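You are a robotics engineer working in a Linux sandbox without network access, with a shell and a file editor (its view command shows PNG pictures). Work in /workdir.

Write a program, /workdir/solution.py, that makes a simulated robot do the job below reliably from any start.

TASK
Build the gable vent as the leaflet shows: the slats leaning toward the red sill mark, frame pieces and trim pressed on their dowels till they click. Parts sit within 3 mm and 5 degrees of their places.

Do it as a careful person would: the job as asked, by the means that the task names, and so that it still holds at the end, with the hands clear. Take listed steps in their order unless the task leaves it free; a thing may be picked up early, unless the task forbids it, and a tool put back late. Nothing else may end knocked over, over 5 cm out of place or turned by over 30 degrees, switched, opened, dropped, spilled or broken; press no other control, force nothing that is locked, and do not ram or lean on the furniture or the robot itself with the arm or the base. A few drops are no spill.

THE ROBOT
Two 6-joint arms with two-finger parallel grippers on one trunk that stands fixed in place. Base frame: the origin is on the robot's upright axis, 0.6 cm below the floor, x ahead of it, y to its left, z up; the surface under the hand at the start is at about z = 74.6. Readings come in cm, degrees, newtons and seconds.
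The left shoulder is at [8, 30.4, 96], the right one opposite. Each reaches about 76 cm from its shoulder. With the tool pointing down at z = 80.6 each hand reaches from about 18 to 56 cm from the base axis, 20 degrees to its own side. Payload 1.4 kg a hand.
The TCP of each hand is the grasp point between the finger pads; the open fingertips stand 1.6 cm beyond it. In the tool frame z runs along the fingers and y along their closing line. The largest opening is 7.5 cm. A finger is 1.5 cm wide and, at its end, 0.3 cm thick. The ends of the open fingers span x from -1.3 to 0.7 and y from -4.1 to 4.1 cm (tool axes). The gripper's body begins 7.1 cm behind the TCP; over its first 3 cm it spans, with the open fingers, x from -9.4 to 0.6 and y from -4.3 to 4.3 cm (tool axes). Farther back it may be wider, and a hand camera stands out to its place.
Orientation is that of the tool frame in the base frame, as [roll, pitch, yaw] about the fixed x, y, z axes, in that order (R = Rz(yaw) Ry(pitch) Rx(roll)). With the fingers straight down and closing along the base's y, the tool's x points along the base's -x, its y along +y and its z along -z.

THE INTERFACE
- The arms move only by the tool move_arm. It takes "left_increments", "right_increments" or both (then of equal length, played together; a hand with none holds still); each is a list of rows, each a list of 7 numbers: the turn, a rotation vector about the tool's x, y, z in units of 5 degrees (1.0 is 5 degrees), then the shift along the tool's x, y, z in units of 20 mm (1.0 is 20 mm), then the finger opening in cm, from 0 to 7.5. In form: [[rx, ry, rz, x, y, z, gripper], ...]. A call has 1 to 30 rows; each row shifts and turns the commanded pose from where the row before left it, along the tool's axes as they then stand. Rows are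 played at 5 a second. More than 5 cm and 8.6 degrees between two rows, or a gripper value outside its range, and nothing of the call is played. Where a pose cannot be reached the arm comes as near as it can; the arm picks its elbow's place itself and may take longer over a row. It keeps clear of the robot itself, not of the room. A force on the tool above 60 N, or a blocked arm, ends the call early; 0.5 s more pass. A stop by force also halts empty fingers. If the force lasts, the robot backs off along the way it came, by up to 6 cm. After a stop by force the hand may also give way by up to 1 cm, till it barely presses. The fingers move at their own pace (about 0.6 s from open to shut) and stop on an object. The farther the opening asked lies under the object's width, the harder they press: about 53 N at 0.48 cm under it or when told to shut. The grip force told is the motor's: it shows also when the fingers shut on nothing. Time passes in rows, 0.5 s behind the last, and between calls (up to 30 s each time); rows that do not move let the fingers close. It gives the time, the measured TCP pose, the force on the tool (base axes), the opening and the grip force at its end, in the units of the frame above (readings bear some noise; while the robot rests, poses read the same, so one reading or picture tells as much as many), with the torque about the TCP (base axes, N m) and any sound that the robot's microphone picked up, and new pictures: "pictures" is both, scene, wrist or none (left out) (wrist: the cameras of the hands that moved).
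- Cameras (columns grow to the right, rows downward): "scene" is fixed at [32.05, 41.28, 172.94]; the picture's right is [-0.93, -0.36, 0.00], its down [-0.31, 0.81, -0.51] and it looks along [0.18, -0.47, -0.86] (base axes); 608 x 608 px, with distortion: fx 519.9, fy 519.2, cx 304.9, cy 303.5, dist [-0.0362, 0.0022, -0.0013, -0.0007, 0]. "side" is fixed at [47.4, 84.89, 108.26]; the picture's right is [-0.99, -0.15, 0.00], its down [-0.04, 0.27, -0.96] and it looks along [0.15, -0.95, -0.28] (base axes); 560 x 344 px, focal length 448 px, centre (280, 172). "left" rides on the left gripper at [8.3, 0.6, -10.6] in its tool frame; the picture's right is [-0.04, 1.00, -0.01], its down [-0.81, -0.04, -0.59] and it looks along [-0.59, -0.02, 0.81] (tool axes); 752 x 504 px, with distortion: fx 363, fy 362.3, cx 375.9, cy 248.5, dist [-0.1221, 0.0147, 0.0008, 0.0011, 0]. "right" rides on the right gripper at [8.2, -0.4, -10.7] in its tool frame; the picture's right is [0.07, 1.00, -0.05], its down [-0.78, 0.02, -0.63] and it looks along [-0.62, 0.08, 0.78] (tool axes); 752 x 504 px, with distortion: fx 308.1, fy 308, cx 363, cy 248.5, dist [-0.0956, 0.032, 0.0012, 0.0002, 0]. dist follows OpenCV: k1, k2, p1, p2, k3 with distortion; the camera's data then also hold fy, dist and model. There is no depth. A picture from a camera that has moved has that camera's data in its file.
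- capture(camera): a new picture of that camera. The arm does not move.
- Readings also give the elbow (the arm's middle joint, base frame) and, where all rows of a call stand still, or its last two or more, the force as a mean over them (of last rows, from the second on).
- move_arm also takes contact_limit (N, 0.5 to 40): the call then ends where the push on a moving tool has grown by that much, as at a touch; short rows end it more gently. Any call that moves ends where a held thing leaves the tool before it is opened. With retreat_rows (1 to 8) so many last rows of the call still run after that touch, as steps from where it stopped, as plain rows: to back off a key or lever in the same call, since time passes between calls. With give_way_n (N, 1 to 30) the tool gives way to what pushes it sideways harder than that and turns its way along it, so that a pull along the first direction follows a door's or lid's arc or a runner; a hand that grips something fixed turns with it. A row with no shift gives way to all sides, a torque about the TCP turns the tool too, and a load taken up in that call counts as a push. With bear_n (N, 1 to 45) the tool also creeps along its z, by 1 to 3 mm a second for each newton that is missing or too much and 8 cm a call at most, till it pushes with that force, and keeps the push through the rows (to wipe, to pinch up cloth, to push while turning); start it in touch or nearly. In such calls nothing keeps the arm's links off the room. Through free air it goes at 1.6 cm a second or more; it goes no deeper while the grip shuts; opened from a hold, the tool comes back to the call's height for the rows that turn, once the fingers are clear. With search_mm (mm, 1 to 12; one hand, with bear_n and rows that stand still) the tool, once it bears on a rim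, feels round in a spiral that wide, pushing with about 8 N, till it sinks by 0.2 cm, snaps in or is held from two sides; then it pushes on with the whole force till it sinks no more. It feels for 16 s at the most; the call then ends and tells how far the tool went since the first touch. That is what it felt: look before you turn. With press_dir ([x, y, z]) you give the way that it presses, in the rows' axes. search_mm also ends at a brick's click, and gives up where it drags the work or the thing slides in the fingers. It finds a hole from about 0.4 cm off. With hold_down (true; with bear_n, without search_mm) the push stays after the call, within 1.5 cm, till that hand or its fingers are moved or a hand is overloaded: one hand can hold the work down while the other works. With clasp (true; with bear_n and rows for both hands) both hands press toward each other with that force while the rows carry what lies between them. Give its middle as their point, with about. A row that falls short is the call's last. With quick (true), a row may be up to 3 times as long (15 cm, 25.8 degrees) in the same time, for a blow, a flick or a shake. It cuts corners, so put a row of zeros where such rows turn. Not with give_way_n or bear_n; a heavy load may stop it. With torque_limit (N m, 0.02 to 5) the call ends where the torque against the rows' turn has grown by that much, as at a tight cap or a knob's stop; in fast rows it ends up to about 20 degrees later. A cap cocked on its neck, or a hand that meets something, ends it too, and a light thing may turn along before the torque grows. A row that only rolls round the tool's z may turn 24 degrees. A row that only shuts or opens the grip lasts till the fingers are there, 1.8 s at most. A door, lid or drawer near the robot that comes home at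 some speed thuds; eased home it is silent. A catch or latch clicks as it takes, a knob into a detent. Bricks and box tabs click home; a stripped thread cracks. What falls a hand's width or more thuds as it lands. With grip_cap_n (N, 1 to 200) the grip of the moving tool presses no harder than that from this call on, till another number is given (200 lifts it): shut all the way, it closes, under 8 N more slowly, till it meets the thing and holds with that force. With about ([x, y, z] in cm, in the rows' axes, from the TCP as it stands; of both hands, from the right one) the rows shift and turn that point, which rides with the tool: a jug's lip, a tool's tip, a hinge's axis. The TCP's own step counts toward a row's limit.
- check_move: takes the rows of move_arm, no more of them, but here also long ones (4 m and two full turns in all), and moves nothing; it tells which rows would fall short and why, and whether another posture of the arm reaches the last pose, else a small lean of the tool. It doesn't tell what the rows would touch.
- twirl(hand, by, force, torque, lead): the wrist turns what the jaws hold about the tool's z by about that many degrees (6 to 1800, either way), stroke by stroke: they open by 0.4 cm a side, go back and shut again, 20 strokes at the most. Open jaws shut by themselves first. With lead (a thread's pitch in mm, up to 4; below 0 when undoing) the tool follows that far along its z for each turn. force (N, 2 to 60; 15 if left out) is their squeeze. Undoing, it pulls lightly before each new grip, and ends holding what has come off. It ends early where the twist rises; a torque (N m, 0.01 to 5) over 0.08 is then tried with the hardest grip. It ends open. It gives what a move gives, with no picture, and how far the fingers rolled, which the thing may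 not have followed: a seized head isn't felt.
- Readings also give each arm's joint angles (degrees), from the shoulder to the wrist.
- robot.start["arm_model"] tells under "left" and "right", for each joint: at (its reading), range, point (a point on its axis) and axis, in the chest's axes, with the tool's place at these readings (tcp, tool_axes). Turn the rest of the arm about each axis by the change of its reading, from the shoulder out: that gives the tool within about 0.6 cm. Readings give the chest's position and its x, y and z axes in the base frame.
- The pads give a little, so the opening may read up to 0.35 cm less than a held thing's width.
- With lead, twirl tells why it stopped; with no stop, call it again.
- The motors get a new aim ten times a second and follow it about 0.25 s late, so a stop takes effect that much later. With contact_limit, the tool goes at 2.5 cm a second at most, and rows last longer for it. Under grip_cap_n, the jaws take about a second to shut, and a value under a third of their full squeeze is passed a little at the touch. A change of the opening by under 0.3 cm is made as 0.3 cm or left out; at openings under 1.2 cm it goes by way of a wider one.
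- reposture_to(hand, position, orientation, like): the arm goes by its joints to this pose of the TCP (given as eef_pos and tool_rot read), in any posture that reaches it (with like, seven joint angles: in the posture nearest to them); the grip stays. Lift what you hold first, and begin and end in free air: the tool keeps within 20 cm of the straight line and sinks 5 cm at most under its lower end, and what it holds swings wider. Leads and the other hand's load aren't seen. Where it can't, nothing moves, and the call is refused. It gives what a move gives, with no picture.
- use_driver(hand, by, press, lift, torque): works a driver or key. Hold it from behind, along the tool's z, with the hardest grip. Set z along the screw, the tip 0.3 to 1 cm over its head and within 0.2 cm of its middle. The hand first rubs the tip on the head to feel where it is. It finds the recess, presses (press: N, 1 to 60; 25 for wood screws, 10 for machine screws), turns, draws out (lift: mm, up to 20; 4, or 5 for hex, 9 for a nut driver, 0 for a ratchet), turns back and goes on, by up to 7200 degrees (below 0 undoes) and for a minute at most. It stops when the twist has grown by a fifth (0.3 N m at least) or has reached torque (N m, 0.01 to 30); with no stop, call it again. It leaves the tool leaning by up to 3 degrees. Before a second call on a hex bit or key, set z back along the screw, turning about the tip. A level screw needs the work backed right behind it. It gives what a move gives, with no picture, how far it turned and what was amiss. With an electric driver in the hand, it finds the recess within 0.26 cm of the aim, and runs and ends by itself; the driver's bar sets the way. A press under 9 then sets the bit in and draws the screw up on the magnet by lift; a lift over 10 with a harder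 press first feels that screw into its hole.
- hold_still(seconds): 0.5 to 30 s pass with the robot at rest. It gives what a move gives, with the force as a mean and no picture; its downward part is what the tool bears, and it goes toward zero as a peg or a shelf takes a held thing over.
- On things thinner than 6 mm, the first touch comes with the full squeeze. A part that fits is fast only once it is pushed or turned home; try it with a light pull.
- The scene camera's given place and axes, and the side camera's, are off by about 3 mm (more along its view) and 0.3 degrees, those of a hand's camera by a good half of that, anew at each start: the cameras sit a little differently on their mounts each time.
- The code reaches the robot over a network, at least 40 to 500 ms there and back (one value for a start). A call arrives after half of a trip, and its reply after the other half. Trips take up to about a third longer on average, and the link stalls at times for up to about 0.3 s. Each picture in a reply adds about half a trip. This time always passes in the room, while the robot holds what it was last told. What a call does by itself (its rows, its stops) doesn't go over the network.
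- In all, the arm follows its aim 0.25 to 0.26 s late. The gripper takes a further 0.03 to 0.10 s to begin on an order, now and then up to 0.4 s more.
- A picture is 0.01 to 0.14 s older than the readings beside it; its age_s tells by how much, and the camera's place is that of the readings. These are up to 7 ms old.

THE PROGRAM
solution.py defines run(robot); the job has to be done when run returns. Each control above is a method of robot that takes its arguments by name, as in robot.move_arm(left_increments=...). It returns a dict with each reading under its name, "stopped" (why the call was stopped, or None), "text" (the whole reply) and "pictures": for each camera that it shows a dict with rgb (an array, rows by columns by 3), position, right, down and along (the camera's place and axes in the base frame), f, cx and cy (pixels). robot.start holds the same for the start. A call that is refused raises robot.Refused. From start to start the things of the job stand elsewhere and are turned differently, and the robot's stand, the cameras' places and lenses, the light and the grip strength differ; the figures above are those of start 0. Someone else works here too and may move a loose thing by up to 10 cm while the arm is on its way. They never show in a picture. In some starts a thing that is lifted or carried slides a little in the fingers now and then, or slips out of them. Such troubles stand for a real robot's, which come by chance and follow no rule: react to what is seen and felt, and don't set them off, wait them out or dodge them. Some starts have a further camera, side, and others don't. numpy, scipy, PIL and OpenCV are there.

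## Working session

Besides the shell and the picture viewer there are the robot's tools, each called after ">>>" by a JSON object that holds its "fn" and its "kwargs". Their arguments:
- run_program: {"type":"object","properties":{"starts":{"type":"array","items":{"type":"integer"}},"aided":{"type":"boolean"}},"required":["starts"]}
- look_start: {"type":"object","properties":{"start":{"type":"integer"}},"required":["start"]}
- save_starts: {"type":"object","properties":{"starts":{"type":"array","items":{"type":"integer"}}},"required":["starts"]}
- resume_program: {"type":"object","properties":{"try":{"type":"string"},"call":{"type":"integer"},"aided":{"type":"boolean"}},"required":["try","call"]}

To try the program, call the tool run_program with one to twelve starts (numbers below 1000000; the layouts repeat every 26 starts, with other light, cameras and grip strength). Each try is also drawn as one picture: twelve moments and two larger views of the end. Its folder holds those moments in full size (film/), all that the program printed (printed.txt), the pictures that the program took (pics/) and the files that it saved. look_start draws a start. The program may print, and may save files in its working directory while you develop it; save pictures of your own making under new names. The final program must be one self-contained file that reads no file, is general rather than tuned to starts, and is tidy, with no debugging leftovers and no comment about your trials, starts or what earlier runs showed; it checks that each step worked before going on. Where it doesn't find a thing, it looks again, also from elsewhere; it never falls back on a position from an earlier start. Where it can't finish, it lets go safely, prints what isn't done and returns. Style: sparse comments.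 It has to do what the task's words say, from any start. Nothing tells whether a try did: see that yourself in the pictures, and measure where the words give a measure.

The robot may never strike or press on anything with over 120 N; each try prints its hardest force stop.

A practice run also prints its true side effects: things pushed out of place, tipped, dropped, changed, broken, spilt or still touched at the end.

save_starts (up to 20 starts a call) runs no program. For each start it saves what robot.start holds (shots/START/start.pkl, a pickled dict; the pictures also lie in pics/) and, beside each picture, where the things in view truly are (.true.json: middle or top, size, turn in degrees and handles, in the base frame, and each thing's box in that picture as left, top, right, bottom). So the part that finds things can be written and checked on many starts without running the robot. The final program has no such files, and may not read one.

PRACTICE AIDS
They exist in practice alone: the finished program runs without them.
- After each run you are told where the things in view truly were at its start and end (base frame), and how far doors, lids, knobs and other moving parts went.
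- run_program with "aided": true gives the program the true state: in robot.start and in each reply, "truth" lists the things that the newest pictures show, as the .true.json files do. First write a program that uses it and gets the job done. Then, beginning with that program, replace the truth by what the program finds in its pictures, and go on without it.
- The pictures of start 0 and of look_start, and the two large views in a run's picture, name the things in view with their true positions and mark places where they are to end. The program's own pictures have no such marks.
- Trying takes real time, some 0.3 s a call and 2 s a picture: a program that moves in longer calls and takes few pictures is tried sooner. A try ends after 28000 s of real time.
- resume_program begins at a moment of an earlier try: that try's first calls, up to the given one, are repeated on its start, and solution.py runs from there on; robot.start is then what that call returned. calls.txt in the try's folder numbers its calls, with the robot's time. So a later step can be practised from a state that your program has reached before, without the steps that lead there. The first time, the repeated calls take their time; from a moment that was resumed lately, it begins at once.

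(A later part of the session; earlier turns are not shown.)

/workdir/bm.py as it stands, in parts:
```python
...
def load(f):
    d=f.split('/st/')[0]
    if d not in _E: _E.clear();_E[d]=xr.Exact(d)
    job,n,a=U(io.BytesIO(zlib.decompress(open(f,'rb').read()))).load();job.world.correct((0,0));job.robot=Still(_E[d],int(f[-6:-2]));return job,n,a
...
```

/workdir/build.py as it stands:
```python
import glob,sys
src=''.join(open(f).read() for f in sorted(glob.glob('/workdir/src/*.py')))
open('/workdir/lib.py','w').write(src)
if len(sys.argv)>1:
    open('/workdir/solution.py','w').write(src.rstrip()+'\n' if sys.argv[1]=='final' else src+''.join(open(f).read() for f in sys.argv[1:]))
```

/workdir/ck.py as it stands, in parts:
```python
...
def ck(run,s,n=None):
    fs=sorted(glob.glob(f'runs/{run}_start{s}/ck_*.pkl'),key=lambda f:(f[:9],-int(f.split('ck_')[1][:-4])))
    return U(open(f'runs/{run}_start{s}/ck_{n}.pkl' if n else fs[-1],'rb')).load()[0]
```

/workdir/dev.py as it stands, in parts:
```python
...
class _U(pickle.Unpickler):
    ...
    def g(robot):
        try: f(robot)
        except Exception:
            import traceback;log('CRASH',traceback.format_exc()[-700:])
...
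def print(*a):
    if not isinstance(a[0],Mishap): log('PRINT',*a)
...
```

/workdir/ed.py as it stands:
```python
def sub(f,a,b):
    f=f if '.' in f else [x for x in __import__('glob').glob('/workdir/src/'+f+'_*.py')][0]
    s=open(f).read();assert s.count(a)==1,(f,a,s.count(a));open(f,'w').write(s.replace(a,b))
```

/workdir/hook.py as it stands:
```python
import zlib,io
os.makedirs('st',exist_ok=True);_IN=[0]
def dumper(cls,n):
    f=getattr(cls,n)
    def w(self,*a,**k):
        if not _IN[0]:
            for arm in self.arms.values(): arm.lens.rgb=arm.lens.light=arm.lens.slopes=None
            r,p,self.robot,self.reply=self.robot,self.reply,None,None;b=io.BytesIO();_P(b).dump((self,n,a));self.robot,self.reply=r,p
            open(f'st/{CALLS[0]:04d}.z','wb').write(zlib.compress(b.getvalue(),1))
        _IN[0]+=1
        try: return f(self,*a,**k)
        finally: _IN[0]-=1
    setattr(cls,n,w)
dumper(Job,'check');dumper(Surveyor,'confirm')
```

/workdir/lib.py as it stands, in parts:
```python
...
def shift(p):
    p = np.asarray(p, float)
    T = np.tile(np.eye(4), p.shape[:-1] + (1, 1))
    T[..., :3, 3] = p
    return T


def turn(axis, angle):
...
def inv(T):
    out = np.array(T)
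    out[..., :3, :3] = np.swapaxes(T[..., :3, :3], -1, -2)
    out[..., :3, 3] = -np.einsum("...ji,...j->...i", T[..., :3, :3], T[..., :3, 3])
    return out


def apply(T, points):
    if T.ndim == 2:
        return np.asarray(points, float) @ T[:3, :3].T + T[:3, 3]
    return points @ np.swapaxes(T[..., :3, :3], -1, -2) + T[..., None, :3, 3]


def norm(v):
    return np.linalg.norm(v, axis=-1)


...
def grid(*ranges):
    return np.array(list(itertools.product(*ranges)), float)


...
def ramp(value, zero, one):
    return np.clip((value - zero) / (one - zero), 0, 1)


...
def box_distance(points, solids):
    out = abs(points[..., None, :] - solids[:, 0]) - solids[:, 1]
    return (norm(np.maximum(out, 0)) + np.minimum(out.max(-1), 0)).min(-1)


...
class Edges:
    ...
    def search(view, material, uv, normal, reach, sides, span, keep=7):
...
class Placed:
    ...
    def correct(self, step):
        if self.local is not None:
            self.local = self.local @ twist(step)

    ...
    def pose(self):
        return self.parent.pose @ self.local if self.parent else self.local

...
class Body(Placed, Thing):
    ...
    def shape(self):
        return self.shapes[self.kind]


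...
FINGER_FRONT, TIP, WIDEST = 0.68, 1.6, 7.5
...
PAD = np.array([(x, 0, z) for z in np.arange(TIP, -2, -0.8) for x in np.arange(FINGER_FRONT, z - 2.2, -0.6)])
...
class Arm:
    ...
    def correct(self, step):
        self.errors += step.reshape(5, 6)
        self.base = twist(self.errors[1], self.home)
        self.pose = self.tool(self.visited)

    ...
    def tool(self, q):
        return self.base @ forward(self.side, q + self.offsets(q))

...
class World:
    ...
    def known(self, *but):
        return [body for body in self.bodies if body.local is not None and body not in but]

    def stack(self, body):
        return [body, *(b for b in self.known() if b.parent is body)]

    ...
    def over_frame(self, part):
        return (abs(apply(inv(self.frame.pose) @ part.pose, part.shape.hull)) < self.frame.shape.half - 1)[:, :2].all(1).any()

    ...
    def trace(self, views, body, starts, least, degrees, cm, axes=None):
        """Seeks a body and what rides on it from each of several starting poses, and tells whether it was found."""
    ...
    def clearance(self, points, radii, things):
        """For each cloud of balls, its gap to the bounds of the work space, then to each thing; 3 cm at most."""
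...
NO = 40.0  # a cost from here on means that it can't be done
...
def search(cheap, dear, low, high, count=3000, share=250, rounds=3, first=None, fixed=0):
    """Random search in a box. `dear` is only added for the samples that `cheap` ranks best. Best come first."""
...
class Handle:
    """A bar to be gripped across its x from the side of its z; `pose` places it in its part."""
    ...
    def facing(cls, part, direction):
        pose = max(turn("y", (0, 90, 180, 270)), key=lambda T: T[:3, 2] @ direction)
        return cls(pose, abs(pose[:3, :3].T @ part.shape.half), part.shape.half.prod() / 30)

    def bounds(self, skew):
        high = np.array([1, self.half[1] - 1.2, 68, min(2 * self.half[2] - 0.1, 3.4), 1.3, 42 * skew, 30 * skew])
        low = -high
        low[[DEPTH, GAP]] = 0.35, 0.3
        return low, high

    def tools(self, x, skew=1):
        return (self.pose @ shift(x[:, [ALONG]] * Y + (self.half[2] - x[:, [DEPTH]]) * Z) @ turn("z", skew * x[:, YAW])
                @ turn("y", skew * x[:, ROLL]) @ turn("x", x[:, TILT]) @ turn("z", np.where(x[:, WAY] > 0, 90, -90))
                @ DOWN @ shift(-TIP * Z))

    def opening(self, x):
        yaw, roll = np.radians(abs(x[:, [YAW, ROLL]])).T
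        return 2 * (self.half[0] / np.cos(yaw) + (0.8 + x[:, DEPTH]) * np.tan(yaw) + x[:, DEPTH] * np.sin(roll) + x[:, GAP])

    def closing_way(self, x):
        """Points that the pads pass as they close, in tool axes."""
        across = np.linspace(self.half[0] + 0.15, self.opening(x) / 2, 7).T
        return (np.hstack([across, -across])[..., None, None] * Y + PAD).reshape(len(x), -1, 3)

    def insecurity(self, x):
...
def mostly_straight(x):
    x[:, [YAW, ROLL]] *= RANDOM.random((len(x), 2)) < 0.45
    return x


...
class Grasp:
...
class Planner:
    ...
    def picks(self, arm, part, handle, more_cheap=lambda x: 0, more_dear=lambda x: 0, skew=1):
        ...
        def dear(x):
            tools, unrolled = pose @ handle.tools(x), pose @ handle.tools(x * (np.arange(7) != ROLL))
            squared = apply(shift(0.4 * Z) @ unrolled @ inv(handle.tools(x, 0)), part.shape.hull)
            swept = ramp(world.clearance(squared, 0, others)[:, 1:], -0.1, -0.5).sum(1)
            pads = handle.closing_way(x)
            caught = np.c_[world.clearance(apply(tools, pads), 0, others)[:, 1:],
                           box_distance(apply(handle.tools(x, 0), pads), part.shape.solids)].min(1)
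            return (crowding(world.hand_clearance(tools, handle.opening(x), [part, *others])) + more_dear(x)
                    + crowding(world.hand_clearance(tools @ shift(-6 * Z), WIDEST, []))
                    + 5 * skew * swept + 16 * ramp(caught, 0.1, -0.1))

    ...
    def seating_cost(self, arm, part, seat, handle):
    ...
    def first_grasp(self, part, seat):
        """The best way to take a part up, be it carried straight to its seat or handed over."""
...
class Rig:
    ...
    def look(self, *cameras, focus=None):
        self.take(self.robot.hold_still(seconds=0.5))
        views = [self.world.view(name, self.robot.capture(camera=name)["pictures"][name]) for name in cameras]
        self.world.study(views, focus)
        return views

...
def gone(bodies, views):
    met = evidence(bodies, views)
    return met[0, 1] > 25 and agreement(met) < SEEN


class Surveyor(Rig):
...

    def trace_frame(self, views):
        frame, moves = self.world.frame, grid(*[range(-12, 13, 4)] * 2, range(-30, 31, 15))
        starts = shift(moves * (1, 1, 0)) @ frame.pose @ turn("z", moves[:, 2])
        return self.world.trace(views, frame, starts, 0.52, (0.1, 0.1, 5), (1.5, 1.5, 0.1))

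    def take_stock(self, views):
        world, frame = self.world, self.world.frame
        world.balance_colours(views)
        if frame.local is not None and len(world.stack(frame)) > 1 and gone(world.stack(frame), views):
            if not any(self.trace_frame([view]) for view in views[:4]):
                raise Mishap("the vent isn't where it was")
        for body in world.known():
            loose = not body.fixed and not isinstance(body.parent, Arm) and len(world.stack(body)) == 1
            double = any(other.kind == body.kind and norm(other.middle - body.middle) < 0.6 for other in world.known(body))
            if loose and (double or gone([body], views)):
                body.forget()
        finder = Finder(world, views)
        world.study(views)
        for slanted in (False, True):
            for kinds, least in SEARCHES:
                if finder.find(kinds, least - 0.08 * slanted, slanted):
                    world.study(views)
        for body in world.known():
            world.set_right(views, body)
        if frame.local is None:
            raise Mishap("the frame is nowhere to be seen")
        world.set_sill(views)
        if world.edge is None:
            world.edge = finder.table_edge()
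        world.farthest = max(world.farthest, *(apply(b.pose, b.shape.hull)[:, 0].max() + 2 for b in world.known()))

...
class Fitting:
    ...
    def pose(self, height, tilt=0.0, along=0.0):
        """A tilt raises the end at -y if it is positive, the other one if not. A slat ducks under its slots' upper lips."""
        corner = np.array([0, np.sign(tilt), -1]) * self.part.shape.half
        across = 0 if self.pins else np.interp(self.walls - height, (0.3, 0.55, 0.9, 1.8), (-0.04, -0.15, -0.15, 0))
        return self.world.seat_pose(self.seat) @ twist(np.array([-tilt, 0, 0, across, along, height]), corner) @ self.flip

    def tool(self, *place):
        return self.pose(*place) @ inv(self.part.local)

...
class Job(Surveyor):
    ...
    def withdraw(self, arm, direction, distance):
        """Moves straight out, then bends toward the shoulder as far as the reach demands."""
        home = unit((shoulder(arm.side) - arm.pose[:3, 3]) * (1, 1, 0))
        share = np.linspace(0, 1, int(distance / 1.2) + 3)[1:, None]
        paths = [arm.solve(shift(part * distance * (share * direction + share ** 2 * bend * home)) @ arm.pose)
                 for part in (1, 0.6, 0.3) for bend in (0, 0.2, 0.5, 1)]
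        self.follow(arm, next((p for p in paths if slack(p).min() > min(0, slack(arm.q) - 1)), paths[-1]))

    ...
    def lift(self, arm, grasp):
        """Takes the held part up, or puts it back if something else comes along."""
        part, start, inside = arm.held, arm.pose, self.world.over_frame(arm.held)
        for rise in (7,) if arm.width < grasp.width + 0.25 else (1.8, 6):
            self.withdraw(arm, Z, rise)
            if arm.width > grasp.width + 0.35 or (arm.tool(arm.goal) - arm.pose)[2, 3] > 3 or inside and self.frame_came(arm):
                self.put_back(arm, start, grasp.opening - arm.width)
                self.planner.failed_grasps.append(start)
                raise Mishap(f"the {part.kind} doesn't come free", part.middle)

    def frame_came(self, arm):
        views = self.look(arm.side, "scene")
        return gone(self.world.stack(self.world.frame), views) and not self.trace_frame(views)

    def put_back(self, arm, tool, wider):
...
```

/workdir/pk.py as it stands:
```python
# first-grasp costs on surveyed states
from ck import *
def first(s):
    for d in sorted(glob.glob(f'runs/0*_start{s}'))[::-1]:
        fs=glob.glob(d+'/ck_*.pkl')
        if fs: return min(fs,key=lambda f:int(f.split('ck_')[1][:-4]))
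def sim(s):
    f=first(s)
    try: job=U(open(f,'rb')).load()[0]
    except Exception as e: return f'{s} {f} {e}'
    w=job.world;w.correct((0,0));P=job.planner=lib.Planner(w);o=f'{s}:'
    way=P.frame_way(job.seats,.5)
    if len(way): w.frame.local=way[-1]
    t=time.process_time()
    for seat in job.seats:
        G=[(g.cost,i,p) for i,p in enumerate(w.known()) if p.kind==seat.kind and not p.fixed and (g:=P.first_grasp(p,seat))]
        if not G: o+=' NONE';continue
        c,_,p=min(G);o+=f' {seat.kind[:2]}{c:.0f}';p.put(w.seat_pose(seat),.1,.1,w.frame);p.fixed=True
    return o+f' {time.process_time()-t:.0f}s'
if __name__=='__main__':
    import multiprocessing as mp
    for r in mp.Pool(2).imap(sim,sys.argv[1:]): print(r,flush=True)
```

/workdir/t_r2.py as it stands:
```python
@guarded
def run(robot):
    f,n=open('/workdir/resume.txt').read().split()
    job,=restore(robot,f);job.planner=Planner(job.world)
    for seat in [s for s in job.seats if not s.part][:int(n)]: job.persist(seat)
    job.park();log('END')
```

```bash
cd /workdir && cat src/d_arm.py; cat ck.py sd.py bm.py | head -80
```

```text
# ---------------------------------------------------------------- what is believed


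class Belief:
    """One Gaussian over all that is uncertain. Each owner keeps its own mean and takes corrections to it."""

    def __init__(self, size=180):
        self.cov, self.owners, self.spare = np.zeros((size, size)), [], np.eye(size)

    def enrol(self, root, correct):
        rows, self.spare = self.spare[:len(root)], self.spare[len(root):]
        self.owners.append((rows, correct))
        self.renew(rows, root)
        return rows

    def renew(self, rows, root, keep=0.0):
        fade = 1 + (keep - 1) * rows.sum(0)
        self.cov = self.cov * np.outer(fade, fade) + rows.T @ root @ root.T @ rows

    def root(self, J):
        values, vectors = np.linalg.eigh(J @ self.cov @ J.T)
        return vectors * np.sqrt(np.maximum(values, 0))

    def surprise(self, H, z):
        return np.sqrt(z @ np.linalg.solve(H @ self.cov @ H.T + np.eye(len(z)), z))

    def learn(self, measures):
        """Each measure is a function that gives a Jacobian and a residual, both scaled to unit noise."""
        total = np.zeros(len(self.cov))
        for _ in range(2):
            H, z = map(np.concatenate, zip(*(measure() for measure in measures)))
            gain = np.linalg.solve(H @ self.cov @ H.T + np.eye(len(z)), H @ self.cov).T
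            step = gain @ (z + H @ total) - total
            total += step
            for rows, correct in self.owners:
                correct(rows @ step)
        self.cov = self.cov - gain @ H @ self.cov
        self.cov = (self.cov + self.cov.T) / 2


class Placed:
    """Something whose pose is believed. It rides on its parent, if it has one."""

    def __init__(self, belief):
        self.belief, self.parent, self.local = belief, None, None
        self.rows = belief.enrol(np.zeros((6, 6)), self.correct)

    def correct(self, step):
        if self.local is not None:
            self.local = self.local @ twist(step)

    @property
    def pose(self):
        return self.parent.pose @ self.local if self.parent else self.local

    def jacobian(self, pivot):
        own = carry(self.pose, pivot) @ self.rows
        return own + self.parent.jacobian(pivot) if self.parent else own

    def put(self, pose, degrees, cm, parent=None, axes=None):
        self.parent, self.local = parent, inv(parent.pose) @ pose if parent else pose
        self.doubt(degrees, cm, axes, keep=0)

    def forget(self):
        self.parent = self.local = None

    def doubt(self, degrees, cm, axes=None, keep=1):
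        relative = np.eye(4) if axes is None else inv(self.pose) @ axes
        self.belief.renew(self.rows, carry(relative, np.zeros(3)) @ spread(degrees, cm), keep)


class Body(Placed, Thing):
    def __init__(self, belief, kind, shapes):
        super().__init__(belief)
        self.kind, self.shapes, self.fixed, self.right_way_up = kind, shapes, False, 0.0

    @property
    def shape(self):
        return self.shapes[self.kind]


# ---------------------------------------------------------------- one arm

# A finger's sections: tool z, tool x of its back edge, thickness.
FINGER = np.array([(1.6, -0.5, 0.3), (-0.6, -2.6, 0.7), (-1.8, -3.8, 1.1), (-3.2, -5.2, 1.8), (-4.5, -7.0, 2.6),
                   (-5.3, -9.4, 2.9), (-7.1, -9.4, 2.9)])
FINGER_FRONT, TIP, WIDEST = 0.68, 1.6, 7.5
FINGERTIPS = grid((FINGER[0, 1], FINGER_FRONT), (-FINGER[0, 2], FINGER[0, 2]), [TIP])
PALM = grid((-9.4, FINGER_FRONT), (-5, 5), (-9.2, -6.4))
# Balls round the gripper's motor, the camera and its boom: tool x, y, z and radius.
HAND_BALLS = np.array([(-4.4, 0, -11, 3.6), (-4.4, 0, -14, 3.6), (-4.4, 0, -17, 4.0), (8.8, 0, -11.6, 1.5),
                       (6.5, 0, -11.6, 0.9), (4.5, 0, -11.6, 0.9), (2.5, 0, -11.6, 0.9), (0.5, 0, -11.6, 0.9)])
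LIMBS = [(1, grid([0], [0], (20, 26.4))), (2, grid((2, 7, 12, 17, 21, 24.5), [0], [6])),
         (3, np.array([(0, 0, -5), (5, 0, -7.4)]))]
LIMB_RADIUS = 4.5
# A joint trails its aim by up to FRICTION; that lag builds up by STICKING times the joint's own motion.
FRICTION = np.array([0.26, 0.74, 0.37, 0.43, 0.46, 0.32])
STICKING = np.array([1.2, 4.5, 2.6, 1.8, 2.3, 1.6])
STIFFNESS = np.array([1.3, 1.3, 1.3, 0.26, 0.2, 0.2])
WANDER = np.array([0.13, 0.09, 0.11, 0.18, 0.18, 0.18])


def read_pose(reply, side):
    T = shift(reply[side + "_eef_pos"])
    T[:3, :3] = Rotation.from_euler("xyz", reply[side + "_tool_rot"], degrees=True).as_matrix()
    return T


def hand_hulls(width):
    hulls = [PALM]
    for k, pair in itertools.product((-1, 1), zip(FINGER, FINGER[1:])):
        hulls.append(np.vstack([grid((back, FINGER_FRONT), (k * width / 2, k * (width / 2 + thick)), [z])
                                for z, back, thick in pair]))
    return hulls


def hand_skin():
    """Balls over the shut hand: x, y, z, radius, and the way along y that each goes as the hand opens."""
    balls = [(*ball, 0) for ball in HAND_BALLS]
    balls += [(x, y, -7.4, 1.3, 0) for x, y in grid(np.linspace(-8.8, 0, 5), np.linspace(-4.2, 4.2, 5))]
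    for row, z in enumerate(np.arange(TIP, -5.5, -0.5)):
        back, thick = (np.interp(-z, -FINGER[:, 0], FINGER[:, k]) for k in (1, 2))
        spots = [(back, y) for y in np.linspace(0, thick, int(thick / 0.65) + 2)]
        if row % 2 == 0:
            spots += list(grid(np.linspace(back, FINGER_FRONT, 3 if z > 0 else 5)[1:], (0, thick)))
        balls += [(x, k * y, z, 0, k) for x, y in spots for k in (-1, 1)]
    return np.array(balls)


HAND_SKIN = hand_skin()
PAD = np.array([(x, 0, z) for z in np.arange(TIP, -2, -0.8) for x in np.arange(FINGER_FRONT, z - 2.2, -0.6)])


def hand_points(tool, width):
    return apply(tool, HAND_SKIN[:, :3] + np.multiply.outer(width, HAND_SKIN[:, 4:] * Y) / 2)


class Arm:
    """Readings and aim of one arm, and how its true pose differs from the one that is read."""

    def __init__(self, belief, side, start):
        self.belief, self.side, self.held, self.touching = belief, side, None, False
        self.q = self.aim = self.goal = self.visited = inverse(side, read_pose(start, side))
        self.width, self.opening, self.clasp = start[side + "_width"], WIDEST, 0.0
        self.droop, self.lag = np.zeros((2, 6))
        self.home = forward(side, self.q)[:3, 3]
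        # Rows: joint offsets, twist of the base, sag per N m, backlash, what varies from posture to posture.
        self.errors = np.zeros((5, 6))
        self.errors[2:4] = (0, 0.05, 0.06, 0.21, 0.31, 0), (0, -0.08, -0.26, 0.11, 0.16, 0)
        root = np.diag(np.ravel([(0.3, 0.3, 0.3, 1.9, 1.6, 2.6), (0.65, 0.65, 0.45, 0.28, 0.28, 0.28),
                                 (0, 0.02, 0.03, 0.1, 0.1, 0.1), (0, 0.15, 0.13, 0.13, 0.1, 0.1), WANDER]))
        root[9:12, :6] = -screws(side, self.q, self.home)[3:] @ root[:6, :6]
        self.rows = belief.enrol(root, self.correct)
        self.correct(np.zeros(30))
        self.lens, self.camera = View(start["pictures"][side]), Placed(belief)
        self.camera.put(self.pose @ inv(read_pose(start, side)) @ self.lens.pose, 0.12, 0.15, self)
        block(self.lens, [apply(read_pose(start, side), hull) for hull in hand_hulls(WIDEST)], 8)
        self.rest = np.array([20.0 * SIDE[side], -35, 20, -45, 0, 0])

    def correct(self, step):
        self.errors += step.reshape(5, 6)
        self.base = twist(self.errors[1], self.home)
        self.pose = self.tool(self.visited)

    def visit(self, q):
        """Pictures are from now on taken as made in this posture."""
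        keep = np.exp(-norm(q - self.visited) / 25 - 0.005)
        self.belief.renew(self.rows[24:], np.diag(WANDER) * np.sqrt(1 - keep ** 2), keep)
        self.visited = q
        self.correct(np.r_[np.zeros(24), (keep - 1) * self.errors[4]])

    def unsettle(self, touching):
        """A touch, and the end of one, bends the links a little."""
        if touching or self.touching:
            self.belief.renew(self.rows[24:], np.diag(WANDER) * (1 + touching), 0.3)
            self.correct(np.r_[np.zeros(24), -0.7 * self.errors[4]])
        self.touching = touching

    def offsets(self, q):
        load = own_load(self.side, q)
        return self.errors[0] + self.errors[2] * load + self.errors[3] * np.tanh(load / 0.1) + self.errors[4]

    def tool(self, q):
        return self.base @ forward(self.side, q + self.offsets(q))

    def solve(self, tool):
        q = true = inverse(self.side, inv(self.base) @ tool)
        for _ in range(3):
            q = true - self.offsets(q)
        return q

    def solve_roughly(self, tool):
        return inverse(self.side, inv(self.base) @ tool) - self.errors[0]

    def jacobian(self, pivot):
        load = own_load(self.side, self.visited)
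        joints = screws(self.side, self.visited + self.errors[0], apply(inv(self.base), pivot))
        parts = [joints, carry(shift(self.home), pivot), joints * load, joints * np.tanh(load / 0.1), joints]
        return np.hstack(parts) @ self.rows

    def limbs(self, q):
        """Centres of the balls round the upper arm, the forearm and the wrist."""
        joints = links(self.side, q + self.errors[0])
        return np.concatenate([apply(self.base @ joints[k], centres) for k, centres in LIMBS], -2)

    def hulls(self):
        ball = unit(np.vstack([CORNERS, np.eye(3), -np.eye(3)])) * 1.12
        return ([apply(self.pose, hull) for hull in hand_hulls(self.width)]
                + [apply(self.pose, b[:3] + b[3] * ball) for b in HAND_BALLS]
                + [centre + LIMB_RADIUS * ball for centre in self.limbs(self.q)])

    def give(self, q, force, point):
        """How far beyond q the joints are to be aimed for the hand to exert a force at a point."""
        return np.degrees(force @ screws(self.side, q, point)[..., 3:, :]) / 100 / STIFFNESS

    def weight(self, q):
        if not self.held:
            return 0
        newtons = 0.0045 * 8 * self.held.shape.boxes[:, 1].prod(1).sum()
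        return self.give(q, newtons * Z, (forward(self.side, q) @ self.held.local)[..., :3, 3])

    def lead(self, path, start):
        """The aims that take the joints along a path in spite of friction and load."""
        lags, self.goal = [], path[-1]
        for step in np.diff([start, *path], axis=0):
            self.lag = np.clip(self.lag + STICKING * step, -FRICTION, FRICTION)
            lags.append(self.lag)
        return path + self.droop + self.weight(path) + lags


def block(view, hulls, margin):
    for hull in hulls:
        if ((hull - view.eye) @ view.pose[:3, 2]).min() > 1:
            shape = cv2.convexHull(view.project(hull).astype(np.int32))
            cv2.fillConvexPoly(view.blocked, shape, 1)
            cv2.polylines(view.blocked, [shape], True, 1, 2 * margin)


from dv import *
import lib,sys
class U(pickle.Unpickler):
    def persistent_load(s,n): return getattr(lib,n)
def ck(run,s,n=None):
    fs=sorted(glob.glob(f'runs/{run}_start{s}/ck_*.pkl'),key=lambda f:(f[:9],-int(f.split('ck_')[1][:-4])))
    return U(open(f'runs/{run}_start{s}/ck_{n}.pkl' if n else fs[-1],'rb')).load()[0]
from ck import *
import zlib,io
def st(run,s,c):
    f=max(x for x in glob.glob(f'runs/{run}_start{s}/st/*.z') if int(x[-6:-2])<=c)
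    job,n,a=U(io.BytesIO(zlib.decompress(open(f,'rb').read()))).load();job.planner=lib.Planner(job.world);return job
def why(job):
    w=job.world;arm=[a for a in job.arms.values() if a.held][0];seat=[s for s in job.seats if not s.part][0];p=arm.held;g=inv(p.local)
    c,flip,h=job.planner.seating(arm,seat);T=w.seat_pose(seat)@flip@g;th=w.known(p)
    gaps=w.hand_clearance(T[None],2*p.shape.half[0]+.7,th)[0]
    print(f'cost {c:.1f} reach',job.planner.seatings(arm,p,seat,g[None])[0],'tip',apply(g,[0,0,TIP]),'tilt',np.degrees(np.arccos(-g[2,2])).round(1),[(n,round(x,2)) for n,x in zip(['bounds']+[t.kind for t in th],gaps.tolist()) if x<1.5],'q',arm.solve(T))
# bm.py 'glob of run dirs' [every] [tag]: replays each dumped check/confirm with the current lib and compares with the truth
import os;os.environ['OMP_NUM_THREADS']=os.environ['OPENBLAS_NUM_THREADS']='1'
from ck import *
import zlib,io,xr,multiprocessing as mp
cv2.setNumThreads(1)
N={'screened back frame':'frame','cedar slat':'slat','frame rail':'rail'}
class Still:
    def __init__(s,E,i):
        s.h=E.R[i][3];s.p={};s.truth=[];i+=1
        while i<len(E.R) and E.R[i][1]=='capture': s.p[E.R[i][2]['camera']]=E.pics[i];s.truth+=E.R[i][3].get('truth') or [];i+=1
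    def hold_still(s,**k): return s.h
    def capture(s,camera): return {'pictures':{camera:xr.picture(s.p[camera])}}
_E={};_L={}
def load(f):
    d=f.split('/st/')[0]
    if d not in _E: _E.clear();_E[d]=xr.Exact(d)
    job,n,a=U(io.BytesIO(zlib.decompress(open(f,'rb').read()))).load();job.world.correct((0,0));job.robot=Still(_E[d],int(f[-6:-2]));return job,n,a
def mid(b,w): return apply(b.pose,Z*w.size*(.5 if len(b.shape.dowels) else 0))
def error(job,b):
    w=job.world;T=job.robot.truth
    tf=[t for t in T if N.get(t['name'])=='frame'];tb=min((t for t in T if N.get(t['name'],t['name'])==b.kind),key=lambda t:norm(t['centre']-b.middle),default=None)
    if not tf or not tb: return np.full(4,np.nan)
    e=(mid(b,w)-mid(w.frame,w)-np.subtract(tb['centre'],tf[0]['centre']))@b.pose[:3,:3]
    return np.r_[e,np.degrees(np.arccos(min(1,abs(b.pose[2,2]))))-min(tb['tilt'],180-tb['tilt'])]
def one(f):
    job,n,a=load(f);b=a[0];vs=[];look=job.look
    job.look=lambda *c,**k:vs.append(look(*c,**k)) or vs[-1]
    key=(f.split('/st/')[0],job.world.bodies.index(b),getattr(b.parent,'side',None))
    if key[2] and _L.get('k')==key: b.local=_L['l']
    e0=error(job,b);m=''
    try: getattr(job,n)(*a)
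    except lib.Mishap as x: m=str(x)
    _L.update(k=key if not m else None,l=b.local)
    where='seated' if b.parent is job.world.frame else 'free' if b.parent is None else 'mount' if n=='check' else 'held'
    return f,b.kind.split()[-1],where,e0,error(job,b),m,lib.agreement(lib.evidence([b],vs[-1])),lib.agreement(lib.evidence(job.world.stack(job.world.frame),vs[-1])),len(vs)
def show(R):
    kk=lambda r:('slat' if r[1]=='slat' else 'rest',r[2])
    for k in sorted({kk(r) for r in R}):
        S=[r for r in R if kk(r)==k and r[1]!='frame'];E=np.array([r[4] for r in S if not r[5] and np.isfinite(r[4][0])]).reshape(-1,4);e=norm(E[:,:3])
        if len(e): print(f'{k[0]:5}{k[1]:7}{len(S):4d} bias',np.median(E,0),f'rms {np.sqrt(np.mean(np.minimum(e,.5)**2)):.3f} >.25:{(e>.25).sum()} >.4:{(e>.4).sum()} mis {sum(bool(r[5]) for r in S)} q',np.percentile([r[6] for r in S],(3,10,50)))
    print('stack q',np.percentile([r[7] for r in R if r[2] in('mount','seated')],(0,3,10,50)))
    print(' '.join(r[0].split('start')[1].replace('/st/',':')[:-2]+r[1][0]+r[2][0]+(f'M{r[6]:.2f}' if r[5] else f'{norm(r[4][:3]):.2f}') for r in R if r[5] or norm(r[4][:3])>(.3 if r[2] in('mount','seated') else .5))[:1500])
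if __name__=='__main__':
    fs=sorted(glob.glob(sys.argv[1]+'/st/*.z'))[::int(sys.argv[2]) if len(sys.argv)>2 else 1]
    with mp.Pool(2) as p: R=p.map(one,fs,len(fs)//8+1)
    pickle.dump(R,open(f'/tmp/bm_{sys.argv[3] if len(sys.argv)>3 else 0}.pkl','wb'));show(R)
```

```bash
cd /workdir && ./ov 036 74 2 1 738r 746r
```

```text
(no output)
```

View /workdir/v/m.png

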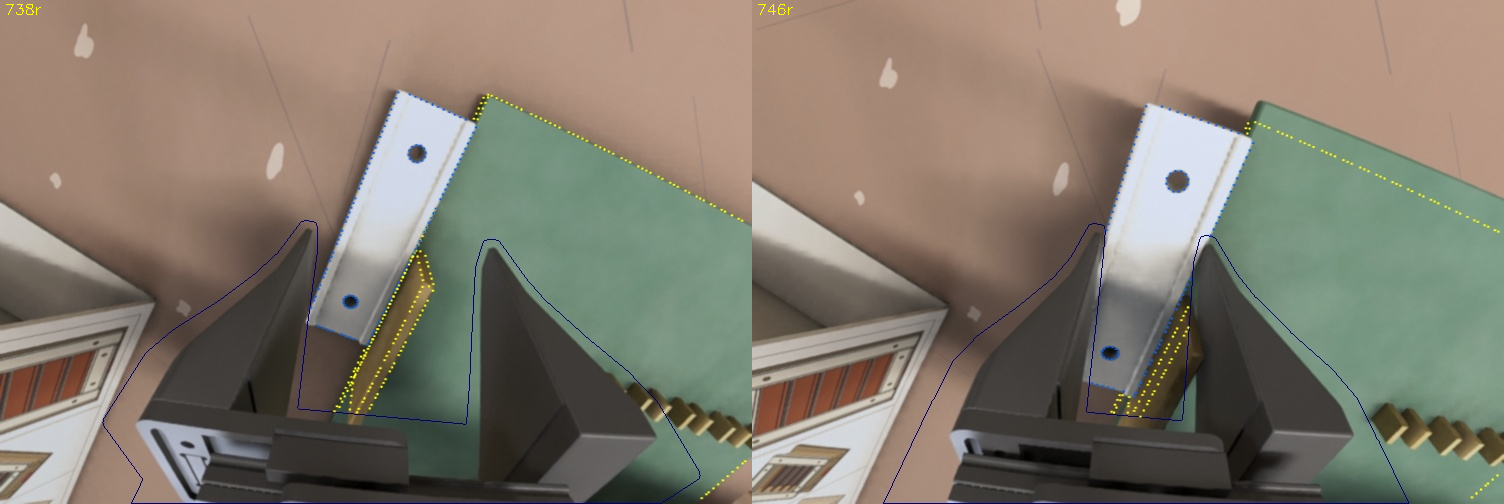

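```bash
cd /workdir && cat > /tmp/e.py <<'E'
from sd import *
from bm import load
job,n,a=load('runs/036_start74/st/0735.z' if os.path.exists('runs/036_start74/st/0735.z') else sorted(x for x in glob.glob('runs/036_start74/st/*.z') if 733<int(x[-6:-2])<740)[0])
getattr(job,n)(*a)
w=job.world;part=a[0];h=lib.Handle.facing(part,part.pose[2,:3])
x=np.array([[-0.3,1.5,12.3,0.4,1.1,17.5,-0.3]])
T=part.pose@h.tools(x);b=min(w.boards,key=lambda b:norm(b.middle-part.middle))
print('part in board',(inv(b.pose)@part.pose).round(2))
sign=b.shape.boxes[1];c=apply(inv(T[0])@b.pose,sign[0]+lib.CORNERS*sign[1]);print('sign corners in tool\n',c.round(2),'half',h.half,'open',h.opening(x))
pads=h.closing_way(x);p=apply(inv(b.pose),apply(T,pads))[0]
print('to sign',lib.box_distance(p,b.shape.solids[1:]).min(),'to board',lib.box_distance(p,b.shape.solids[:1]).min())
E
python3 - < /tmp/e.py; ls runs/036_start74/st | tail -22 | tr '\n' ' '
```

```text
part in board [[-0.01  1.   -0.01  5.11]
 [-1.   -0.01 -0.01 17.86]
 [-0.01  0.01  1.    0.32]
 [ 0.    0.    0.    1.  ]]
sign corners in tool
 [[-11.51  -0.77  -0.71]
 [-10.6   -0.79  -4.71]
 [-11.37  -1.25  -0.68]
 [-10.46  -1.27  -4.68]
 [ -2.43   2.02   1.34]
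 [ -1.52   1.99  -2.66]
 [ -2.29   1.53   1.37]
 [ -1.38   1.51  -2.62]] half [1.96 6.72 0.76] open [7.06]
to sign 0.11461727134190973 to board 0.16070531050474535
0673.z 0678.z 0683.z 0693.z 0699.z 0705.z 0712.z 0717.z 0723.z 0730.z 0735.z 0743.z 0748.z 0763.z 0768.z 0775.z 0783.z 0789.z 0799.z 0814.z 0821.z 0826.z 
```

```bash
cd /workdir && cat > /tmp/e.py <<'E'
from ed import sub
sub('d','''PAD = np.array([(x, 0, z) for z in np.arange(TIP, -2, -0.8) for x in np.arange(FINGER_FRONT, z - 2.2, -0.6)])''',
'''PAD = np.array([(x, 0, z) for z in np.arange(TIP, -3.5, -0.8) for x in np.arange(FINGER_FRONT, z - 2.2, -0.6)])''')
sub('g','''    def closing_way(self, x):
        """Points that the pads pass as they close, in tool axes."""
        across = np.linspace(self.half[0] + 0.15, self.opening(x) / 2, 7).T
''','''    def closing_way(self, x, width):
        """Points that the pads pass as they close to this width, in tool axes."""
        across = np.linspace(width, self.opening(x), 8).T / 2
''')
sub('g','''            pads = handle.closing_way(x)
            caught = np.c_[world.clearance(apply(tools, pads), 0, others)[:, 1:],
                           box_distance(apply(handle.tools(x, 0), pads), part.shape.solids)].min(1)
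''','''            own, pads = world.stack(part), handle.closing_way(x, 2 * handle.half[0] + 0.3)
            caught = np.c_[world.clearance(apply(tools, handle.closing_way(x, 0.5)), 0, world.known(*own))[:, 1:],
                           world.clearance(apply(pose @ handle.tools(x, 0), pads), 0, own)[:, 1:]].min(1)
''')
sub('i','''    def trace_frame(self, views):
        frame, moves = self.world.frame, grid(*[range(-12, 13, 4)] * 2, range(-30, 31, 15))
        starts = shift(moves * (1, 1, 0)) @ frame.pose @ turn("z", moves[:, 2])
        return self.world.trace(views, frame, starts, 0.52, (0.1, 0.1, 5), (1.5, 1.5, 0.1))
''','''    def trace_on_table(self, base, views):
        moves = grid(*[range(-12, 13, 4)] * 2, range(-30, 31, 15))
        starts = shift(moves * (1, 1, 0)) @ base.pose @ turn("z", moves[:, 2])
        return self.world.trace(views, base, starts, 0.52, (0.1, 0.1, 5), (1.5, 1.5, 0.1))
''')
sub('i','self.trace_frame([view])','self.trace_on_table(frame, [view])')
sub('j','''        part, start, inside = arm.held, arm.pose, self.world.over_frame(arm.held)
        for rise in (7,) if arm.width < grasp.width + 0.25 else (1.8, 6):
            self.withdraw(arm, Z, rise)
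            if arm.width > grasp.width + 0.35 or (arm.tool(arm.goal) - arm.pose)[2, 3] > 3 or inside and self.frame_came(arm):
''','''        world, part, start, askew = self.world, arm.held, arm.pose, arm.width > grasp.width + 0.04
        bases = [world.frame] if world.over_frame(part) else world.boards if askew else []
        for rise in (2.5, 5) if askew else (7,):
            self.withdraw(arm, Z, rise)
            if arm.width > grasp.width + 0.35 or (arm.tool(arm.goal) - arm.pose)[2, 3] > 3 or self.came_along(arm, *bases):
''')
sub('j','''    def frame_came(self, arm):
        views = self.look(arm.side, "scene")
        return gone(self.world.stack(self.world.frame), views) and not self.trace_frame(views)
''','''    def came_along(self, arm, *bases):
        views = self.look(arm.side, "scene") if bases else []
        return any(gone(self.world.stack(base), views) and not self.trace_on_table(base, views) for base in bases)
''')
sub('j','self.frame_came(arm)','self.came_along(arm, self.world.frame)')
E
python3 - < /tmp/e.py; python3 build.py dev.py hook.py; grep -n "trace_frame\|frame_came" *.py lb src/* | grep -v "^lib.py\|^solution"
cat > /tmp/e.py <<'E'
from sd import *
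from bm import load
job,n,a=load('runs/036_start74/st/0743.z')
t=time.time();print(job.came_along(job.arms['right'],*job.world.boards),time.time()-t)
job=ck('036',74,733);w=job.world;w.correct((0,0));P=lib.Planner(w);seat=job.seats[-1];part=[p for p in w.known() if p.kind==seat.kind and not p.fixed][0]
_gi=lib.Grasp.__init__
def gi(self,arm,handle,x,cost): _gi(self,arm,handle,x,cost);self.x=x
lib.Grasp.__init__=gi
for k in range(4):
    t=time.time();g=P.first_grasp(part,seat);print(g.cost,g.x.round(1),time.time()-t)
E
python3 - < /tmp/e.py
```

```text
True 7.658598184585571
29.883473244291892 [-0.9  0.1  5.5  0.4  0.6 20.3  0. ] 3.0546011924743652
29.91340232835165 [-0.1  0.4 12.7  0.4  0.7  8.   0.2] 3.1105356216430664
29.364721902904822 [-0.7 -0.3 11.   0.4  1.1 18.4  0. ] 2.9700193405151367
24.754524655066355 [-0.6  2.9  0.7  0.4  0.7 16.6  1.8] 2.9918694496154785
```

```bash
cd /workdir && ls -d runs/*_start{22,48,74,100} 2>/dev/null; grep -h "close_on short" runs/*_start{22,48,74}/log.txt 2>/dev/null | cut -c1-120; cat > /tmp/e.py <<'E'
from sd import *
job=ck('036',74,733);w=job.world;w.correct((0,0));P=lib.Planner(w);seat=job.seats[-1];part=[p for p in w.known() if p.kind==seat.kind and not p.fixed][0]
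arm=w.arms['right'];h=lib.Handle.facing(part,part.pose[2,:3]);print(part.pose.round(2),w.farthest)
S={}
def fake(cheap,dear,*a,**k): S['c'],S['d']=cheap,dear
_s=lib.search;lib.search=fake;P.picks(arm,part,h);lib.search=_s
reach,room=P.seating_cost(arm,part,seat,h)
for way in (-1,1):
  for al in (1,2,3,4,5):
    x=lib.grid([way],[al],range(-60,61,6),(.4,.5,.7),(.4,.7,1),(0,8,16,-8),[0]);c=S['c'](x);d=S['d'](x);k=np.argmin(c+d)
    print(way,al,x[k],f'cheap {c[k]:.1f} (insec {h.insecurity(x)[k]:.1f}) dear {d[k]:.1f} seat {reach(x[k:k+1])[0]:.1f} {room(x[k:k+1])[0]:.1f}')
E
python3 - < /tmp/e.py
```

```text
runs/029_start22
runs/036_start74
637   close_on short trim@[ 30 -42  76] G(r c4.7 [-0.2  0.2 12.6  1.1  1.1  0.   0. ])
691   close_on short trim@[ 59 -39  75] G(r c13.2 [0.4 0.9 6.6 0.8 0.4 0.  6.9])
681   close_on short trim@[ 31 -43  76] G(r c4.8 [-0.9  0.4 15.2  0.9  1.2  0.2  0. ])
733   close_on short trim@[ 59 -39  75] G(r c14.0 [-0.3  1.5 12.3  0.4  1.1 17.5 -0.3])
[[ -1.    -0.02  -0.02  58.79]
 [  0.02  -1.     0.   -39.1 ]
 [ -0.02   0.     1.    74.99]
 [  0.     0.     0.     1.  ]] 71.02882686339215
-1 1 [-1.   1.   6.   0.4  1.  16.   0. ] cheap 7.8 (insec 6.0) dear 20.5 seat 0.9 0.2
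-1 2 [-1.   2.   6.   0.4  1.  16.   0. ] cheap 8.1 (insec 6.3) dear 20.5 seat 1.9 0.2
-1 3 [-1.   3.  12.   0.4  1.  16.   0. ] cheap 7.8 (insec 6.7) dear 21.2 seat 3.5 0.2
-1 4 [-1.   4.   6.   0.4  1.  16.   0. ] cheap 9.3 (insec 7.2) dear 4.5 seat 6.0 0.3
-1 5 [-1.   5.   6.   0.4  1.  16.   0. ] cheap 13.6 (insec 11.2) dear 4.6 seat 9.1 0.5
1 1 [1.  1.  6.  0.4 1.  0.  0. ] cheap 51.8 (insec 4.3) dear 2.2 seat 1.2 0.2
1 2 [1.  2.  6.  0.4 1.  0.  0. ] cheap 52.3 (insec 4.6) dear 2.2 seat 2.2 0.2
1 3 [1.  3.  6.  0.4 1.  0.  0. ] cheap 52.9 (insec 5.0) dear 2.2 seat 3.9 0.3
1 4 [1.  4.  6.  0.4 1.  0.  0. ] cheap 53.8 (insec 5.5) dear 2.1 seat 6.3 0.3
1 5 [1.  5.  6.  0.4 1.  0.  0. ] cheap 54.8 (insec 6.2) dear 2.1 seat 9.4 0.6
```

```bash
cd /workdir && cat > /tmp/e.py <<'E'
from ed import sub
sub('g','''        return search(cheap, dear, *handle.bounds(skew), count=6000, first=mostly_straight)
''','''        x, costs = search(cheap, dear, *handle.bounds(skew), count=6000, first=mostly_straight)
        if skew and 14 < costs[0] < NO + 8:
            return search(cheap, dear, *handle.bounds(skew), count=20000, share=900, rounds=4,
                          first=lambda more: np.vstack([x[:20], mostly_straight(more)]))
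        return x, costs
''')
sub('g','16 * ramp(caught, 0.1, -0.1)','18 * ramp(caught, 0.1, -0.05)')
E
python3 - < /tmp/e.py; python3 build.py dev.py hook.py
cat > /tmp/e.py <<'E'
from sd import *
job=ck('036',74,733);w=job.world;w.correct((0,0));P=lib.Planner(w);seat=job.seats[-1];part=[p for p in w.known() if p.kind==seat.kind and not p.fixed][0]
_gi=lib.Grasp.__init__
def gi(self,arm,handle,x,cost): _gi(self,arm,handle,x,cost);self.x=x
lib.Grasp.__init__=gi
for k in range(6):
    t=time.time();g=P.first_grasp(part,seat);print(round(g.cost,1),g.x.round(1),round(time.time()-t))
import resource;print(resource.getrusage(0).ru_maxrss//1024)
E
python3 - < /tmp/e.py
```

```text
31.0 [-0.9  0.4  9.5  0.4  0.9 14.5  0. ] 17
20.4 [-0.9  4.   7.8  0.4  0.6 16.4 -0.1] 16
30.8 [-1.   0.2  8.8  0.4  1.3 14.5  0. ] 16
30.8 [-0.8  0.2  8.8  0.4  1.3 15.2  0. ] 17
30.9 [-0.3 -0.  10.4  0.4  1.2 12.   0. ] 16
31.0 [-1.   0.5  9.1  0.4  0.9 14.6  0. ] 15
331
```

```bash
cd /workdir && cat > /tmp/e.py <<'E'
from ed import sub
sub('g','''        x, costs = search(cheap, dear, *handle.bounds(skew), count=6000, first=mostly_straight)
        if skew and 14 < costs[0] < NO + 8:
            return search(cheap, dear, *handle.bounds(skew), count=20000, share=900, rounds=4,
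                          first=lambda more: np.vstack([x[:20], mostly_straight(more)]))
        return x, costs
''','''        return search(cheap, dear, *handle.bounds(skew), count=6000, rounds=4, first=mostly_straight)
''')
sub('g','''        """Points that the pads pass as they close to this width, in tool axes."""
        across = np.linspace(width, self.opening(x), 8).T / 2
        return (np.hstack([across, -across])[..., None, None] * Y + PAD).reshape(len(x), -1, 3)
''','''        """For each grasp and spot of the pads, the points passed in closing to this width."""
        across = np.linspace(width, self.opening(x), 8).T / 2
        points = np.hstack([across, -across])[:, None, :, None] * Y + PAD[:, None]
        return apply(tools, points.reshape(len(x), -1, 3)).reshape(-1, 16, 3)
''')
sub('g','def closing_way(self, x, width):','def closing_way(self, x, tools, width):')
sub('g','''            own, pads = world.stack(part), handle.closing_way(x, 2 * handle.half[0] + 0.3)
            caught = np.c_[world.clearance(apply(tools, handle.closing_way(x, 0.5)), 0, world.known(*own))[:, 1:],
                           world.clearance(apply(pose @ handle.tools(x, 0), pads), 0, own)[:, 1:]].min(1)
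''','''            own, pads = world.stack(part), handle.closing_way(x, pose @ handle.tools(x, 0), 2 * handle.half[0] + 0.3)
            gaps = np.c_[world.clearance(handle.closing_way(x, tools, 0.5), 0, world.known(*own))[:, 1:],
                         world.clearance(pads, 0, own)[:, 1:]].min(1)
            caught = ramp(gaps, 0.08, -0.05).reshape(len(x), -1).sum(1)
''')
sub('g','18 * ramp(caught, 0.1, -0.05)','11 * np.sqrt(caught)')
E
python3 - < /tmp/e.py; python3 build.py dev.py hook.py
cat > /tmp/e.py <<'E'
from sd import *
job=ck('036',74,733);w=job.world;w.correct((0,0));P=lib.Planner(w);seat=job.seats[-1];part=[p for p in w.known() if p.kind==seat.kind and not p.fixed][0]
_gi=lib.Grasp.__init__
def gi(self,arm,handle,x,cost): _gi(self,arm,handle,x,cost);self.x=x
lib.Grasp.__init__=gi
for k in range(6):
    t=time.time();g=P.first_grasp(part,seat);print(round(g.cost,1),g.x.round(1),round(time.time()-t))
import resource;print(resource.getrusage(0).ru_maxrss//1024)
E
python3 - < /tmp/e.py; timeout 500 python3 pk.py 78 53 80 55 56 57 58 59 60 61 62 63 64 65 66 67 68 69 96 71 72 73 74 75 76 77
```

```text
31.6 [ 0.8  3.8 26.8  0.4  0.9 19.4 -3.3] 4
19.7 [ 0.7  1.1 21.5  0.4  0.8 28.1 -2.7] 4
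20.1 [-0.4  3.8  5.1  0.4  1.  16.2  0. ] 4
20.1 [-0.1  3.9  5.   0.4  0.9 17.   0.2] 4
21.8 [  0.5   2.6 -13.2   0.4   0.5 -34.4   0.1] 4
20.5 [-1.   3.9  6.1  0.4  0.6 17.1  0. ] 4
170
78: le4 ri7 ra4 ra5 sl3 sl3 sl4 sl4 sl7 lo6 lo21 sh5 sh17 77s
53: NONE NONE NONE NONE NONE NONE NONE NONE NONE NONE NONE sh84 NONE 4s
80: le19 ri4 ra16 ra4 sl3 sl3 sl4 sl4 sl7 lo5 lo5 sh15 sh11 115s
55: le12 ri17 ra5 ra3 sl3 sl3 sl4 sl4 sl7 lo5 lo25 sh5 sh6 73s
56: le4 ri10 ra14 ra18 sl3 sl3 sl4 sl5 sl7 lo6 lo12 sh11 sh5 83s
57: le3 ri16 ra8 ra20 sl3 sl3 sl4 sl4 sl7 lo5 lo15 sh10 sh7 85s
58: le11 ri14 ra8 ra5 sl3 sl3 sl4 sl4 sl7 lo4 lo6 sh7 sh17 104s
59: le4 ri10 ra6 ra5 sl3 sl3 sl4 sl4 sl7 lo6 lo20 sh5 sh6 63s
60: le4 ri12 ra8 ra15 sl3 sl3 sl3 sl4 sl7 lo6 lo15 sh5 sh4 95s
61: le3 ri4 ra7 ra18 sl3 sl3 sl4 sl4 sl7 lo5 lo6 sh8 sh5 88s
```

```bash
cd /workdir && cat > t_force.py <<'E'
_fg=Planner.first_grasp;_ONCE=[1]
def fg(self,part,seat):
    if _ONCE and _ONCE.pop():
        return Grasp(self.world.arms['right'],Handle.facing(part,part.pose[2,:3]),np.array([-0.3,1.5,12.3,0.4,1.1,17.5,-0.3]),14.)
    return _fg(self,part,seat)
Planner.first_grasp=fg
E
echo /workdir/runs/036_start74/ck_733.pkl 1 > resume.txt; python3 build.py dev.py hook.py t_force.py t_r2.py
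```

```text
(no output)
```

>>> {"fn": "resume_program", "kwargs": {"try": "036_start74", "call": 733, "aided": true}}

```text
start 74: the program ran to its end; ended at 1522 s after 77 calls; force stops 0; side effects: none; picture: runs/037_start74/film.png
truly, at the start (base frame, cm): screened back frame middle [53.9, -1.0, 75.3], turned -91.0 degrees; cedar slat middle [26.9, -27.1, 77.7], turned 87.0 degrees; cedar slat middle [30.7, -27.3, 77.7], turned 87.0 degrees; cedar slat middle [34.4, -27.5, 77.7], turned 87.0 degrees; cedar slat middle [38.1, -27.8, 77.7], turned 87.0 degrees; cedar slat middle [41.8, -28.0, 77.7], turned 87.0 degrees; left jamb middle [46.1, 23.4, 78.1], turned 84.0 degrees; right jamb middle [44.7, 17.7, 78.1], turned 83.0 degrees; frame rail middle [46.4, -28.9, 78.1], turned 96.0 degrees; frame rail middle [55.3, -23.1, 76.1], turned -145.0 degrees; long trim middle [42.9, 39.8, 75.9], turned 80.0 degrees; long trim middle [46.2, 29.7, 75.9], turned 85.0 degrees; short trim middle [30.0, -40.8, 75.9], turned -22.0 degrees; short trim middle [57.6, -39.1, 75.5], turned -99.0 degrees; jamb board middle [46.5, 27.9, 76.7], turned -97.0 degrees; slat board middle [40.2, -32.6, 76.7], turned -93.0 degrees
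truly, at the end (base frame, cm): screened back frame middle [36.1, -0.8, 75.3], turned -11.0 degrees; cedar slat middle [37.8, 7.5, 77.8], turned -11.0 degrees; cedar slat middle [37.0, 3.3, 77.8], turned 169.0 degrees; cedar slat middle [36.1, -0.8, 77.8], turned 169.0 degrees; cedar slat middle [35.4, -5.0, 77.8], turned 169.0 degrees; cedar slat middle [34.5, -9.1, 77.8], turned -11.0 degrees; left jamb middle [27.9, 0.8, 78.4], turned -11.0 degrees; right jamb middle [44.4, -2.5, 78.4], turned -11.0 degrees; frame rail middle [38.6, 11.2, 78.4], turned -11.0 degrees; frame rail middle [33.7, -12.9, 78.4], turned -11.0 degrees; long trim middle [27.6, 0.9, 81.1], turned -11.0 degrees; long trim middle [44.7, -2.6, 81.1], turned 169.0 degrees; short trim middle [38.6, 11.2, 81.1], turned 169.0 degrees; short trim middle [33.7, -12.9, 81.1], turned -12.0 degrees; slat board middle [34.8, -36.9, 76.7], turned -86.0 degrees; jamb board middle [46.3, 28.5, 76.7], turned -99.0 degrees
```

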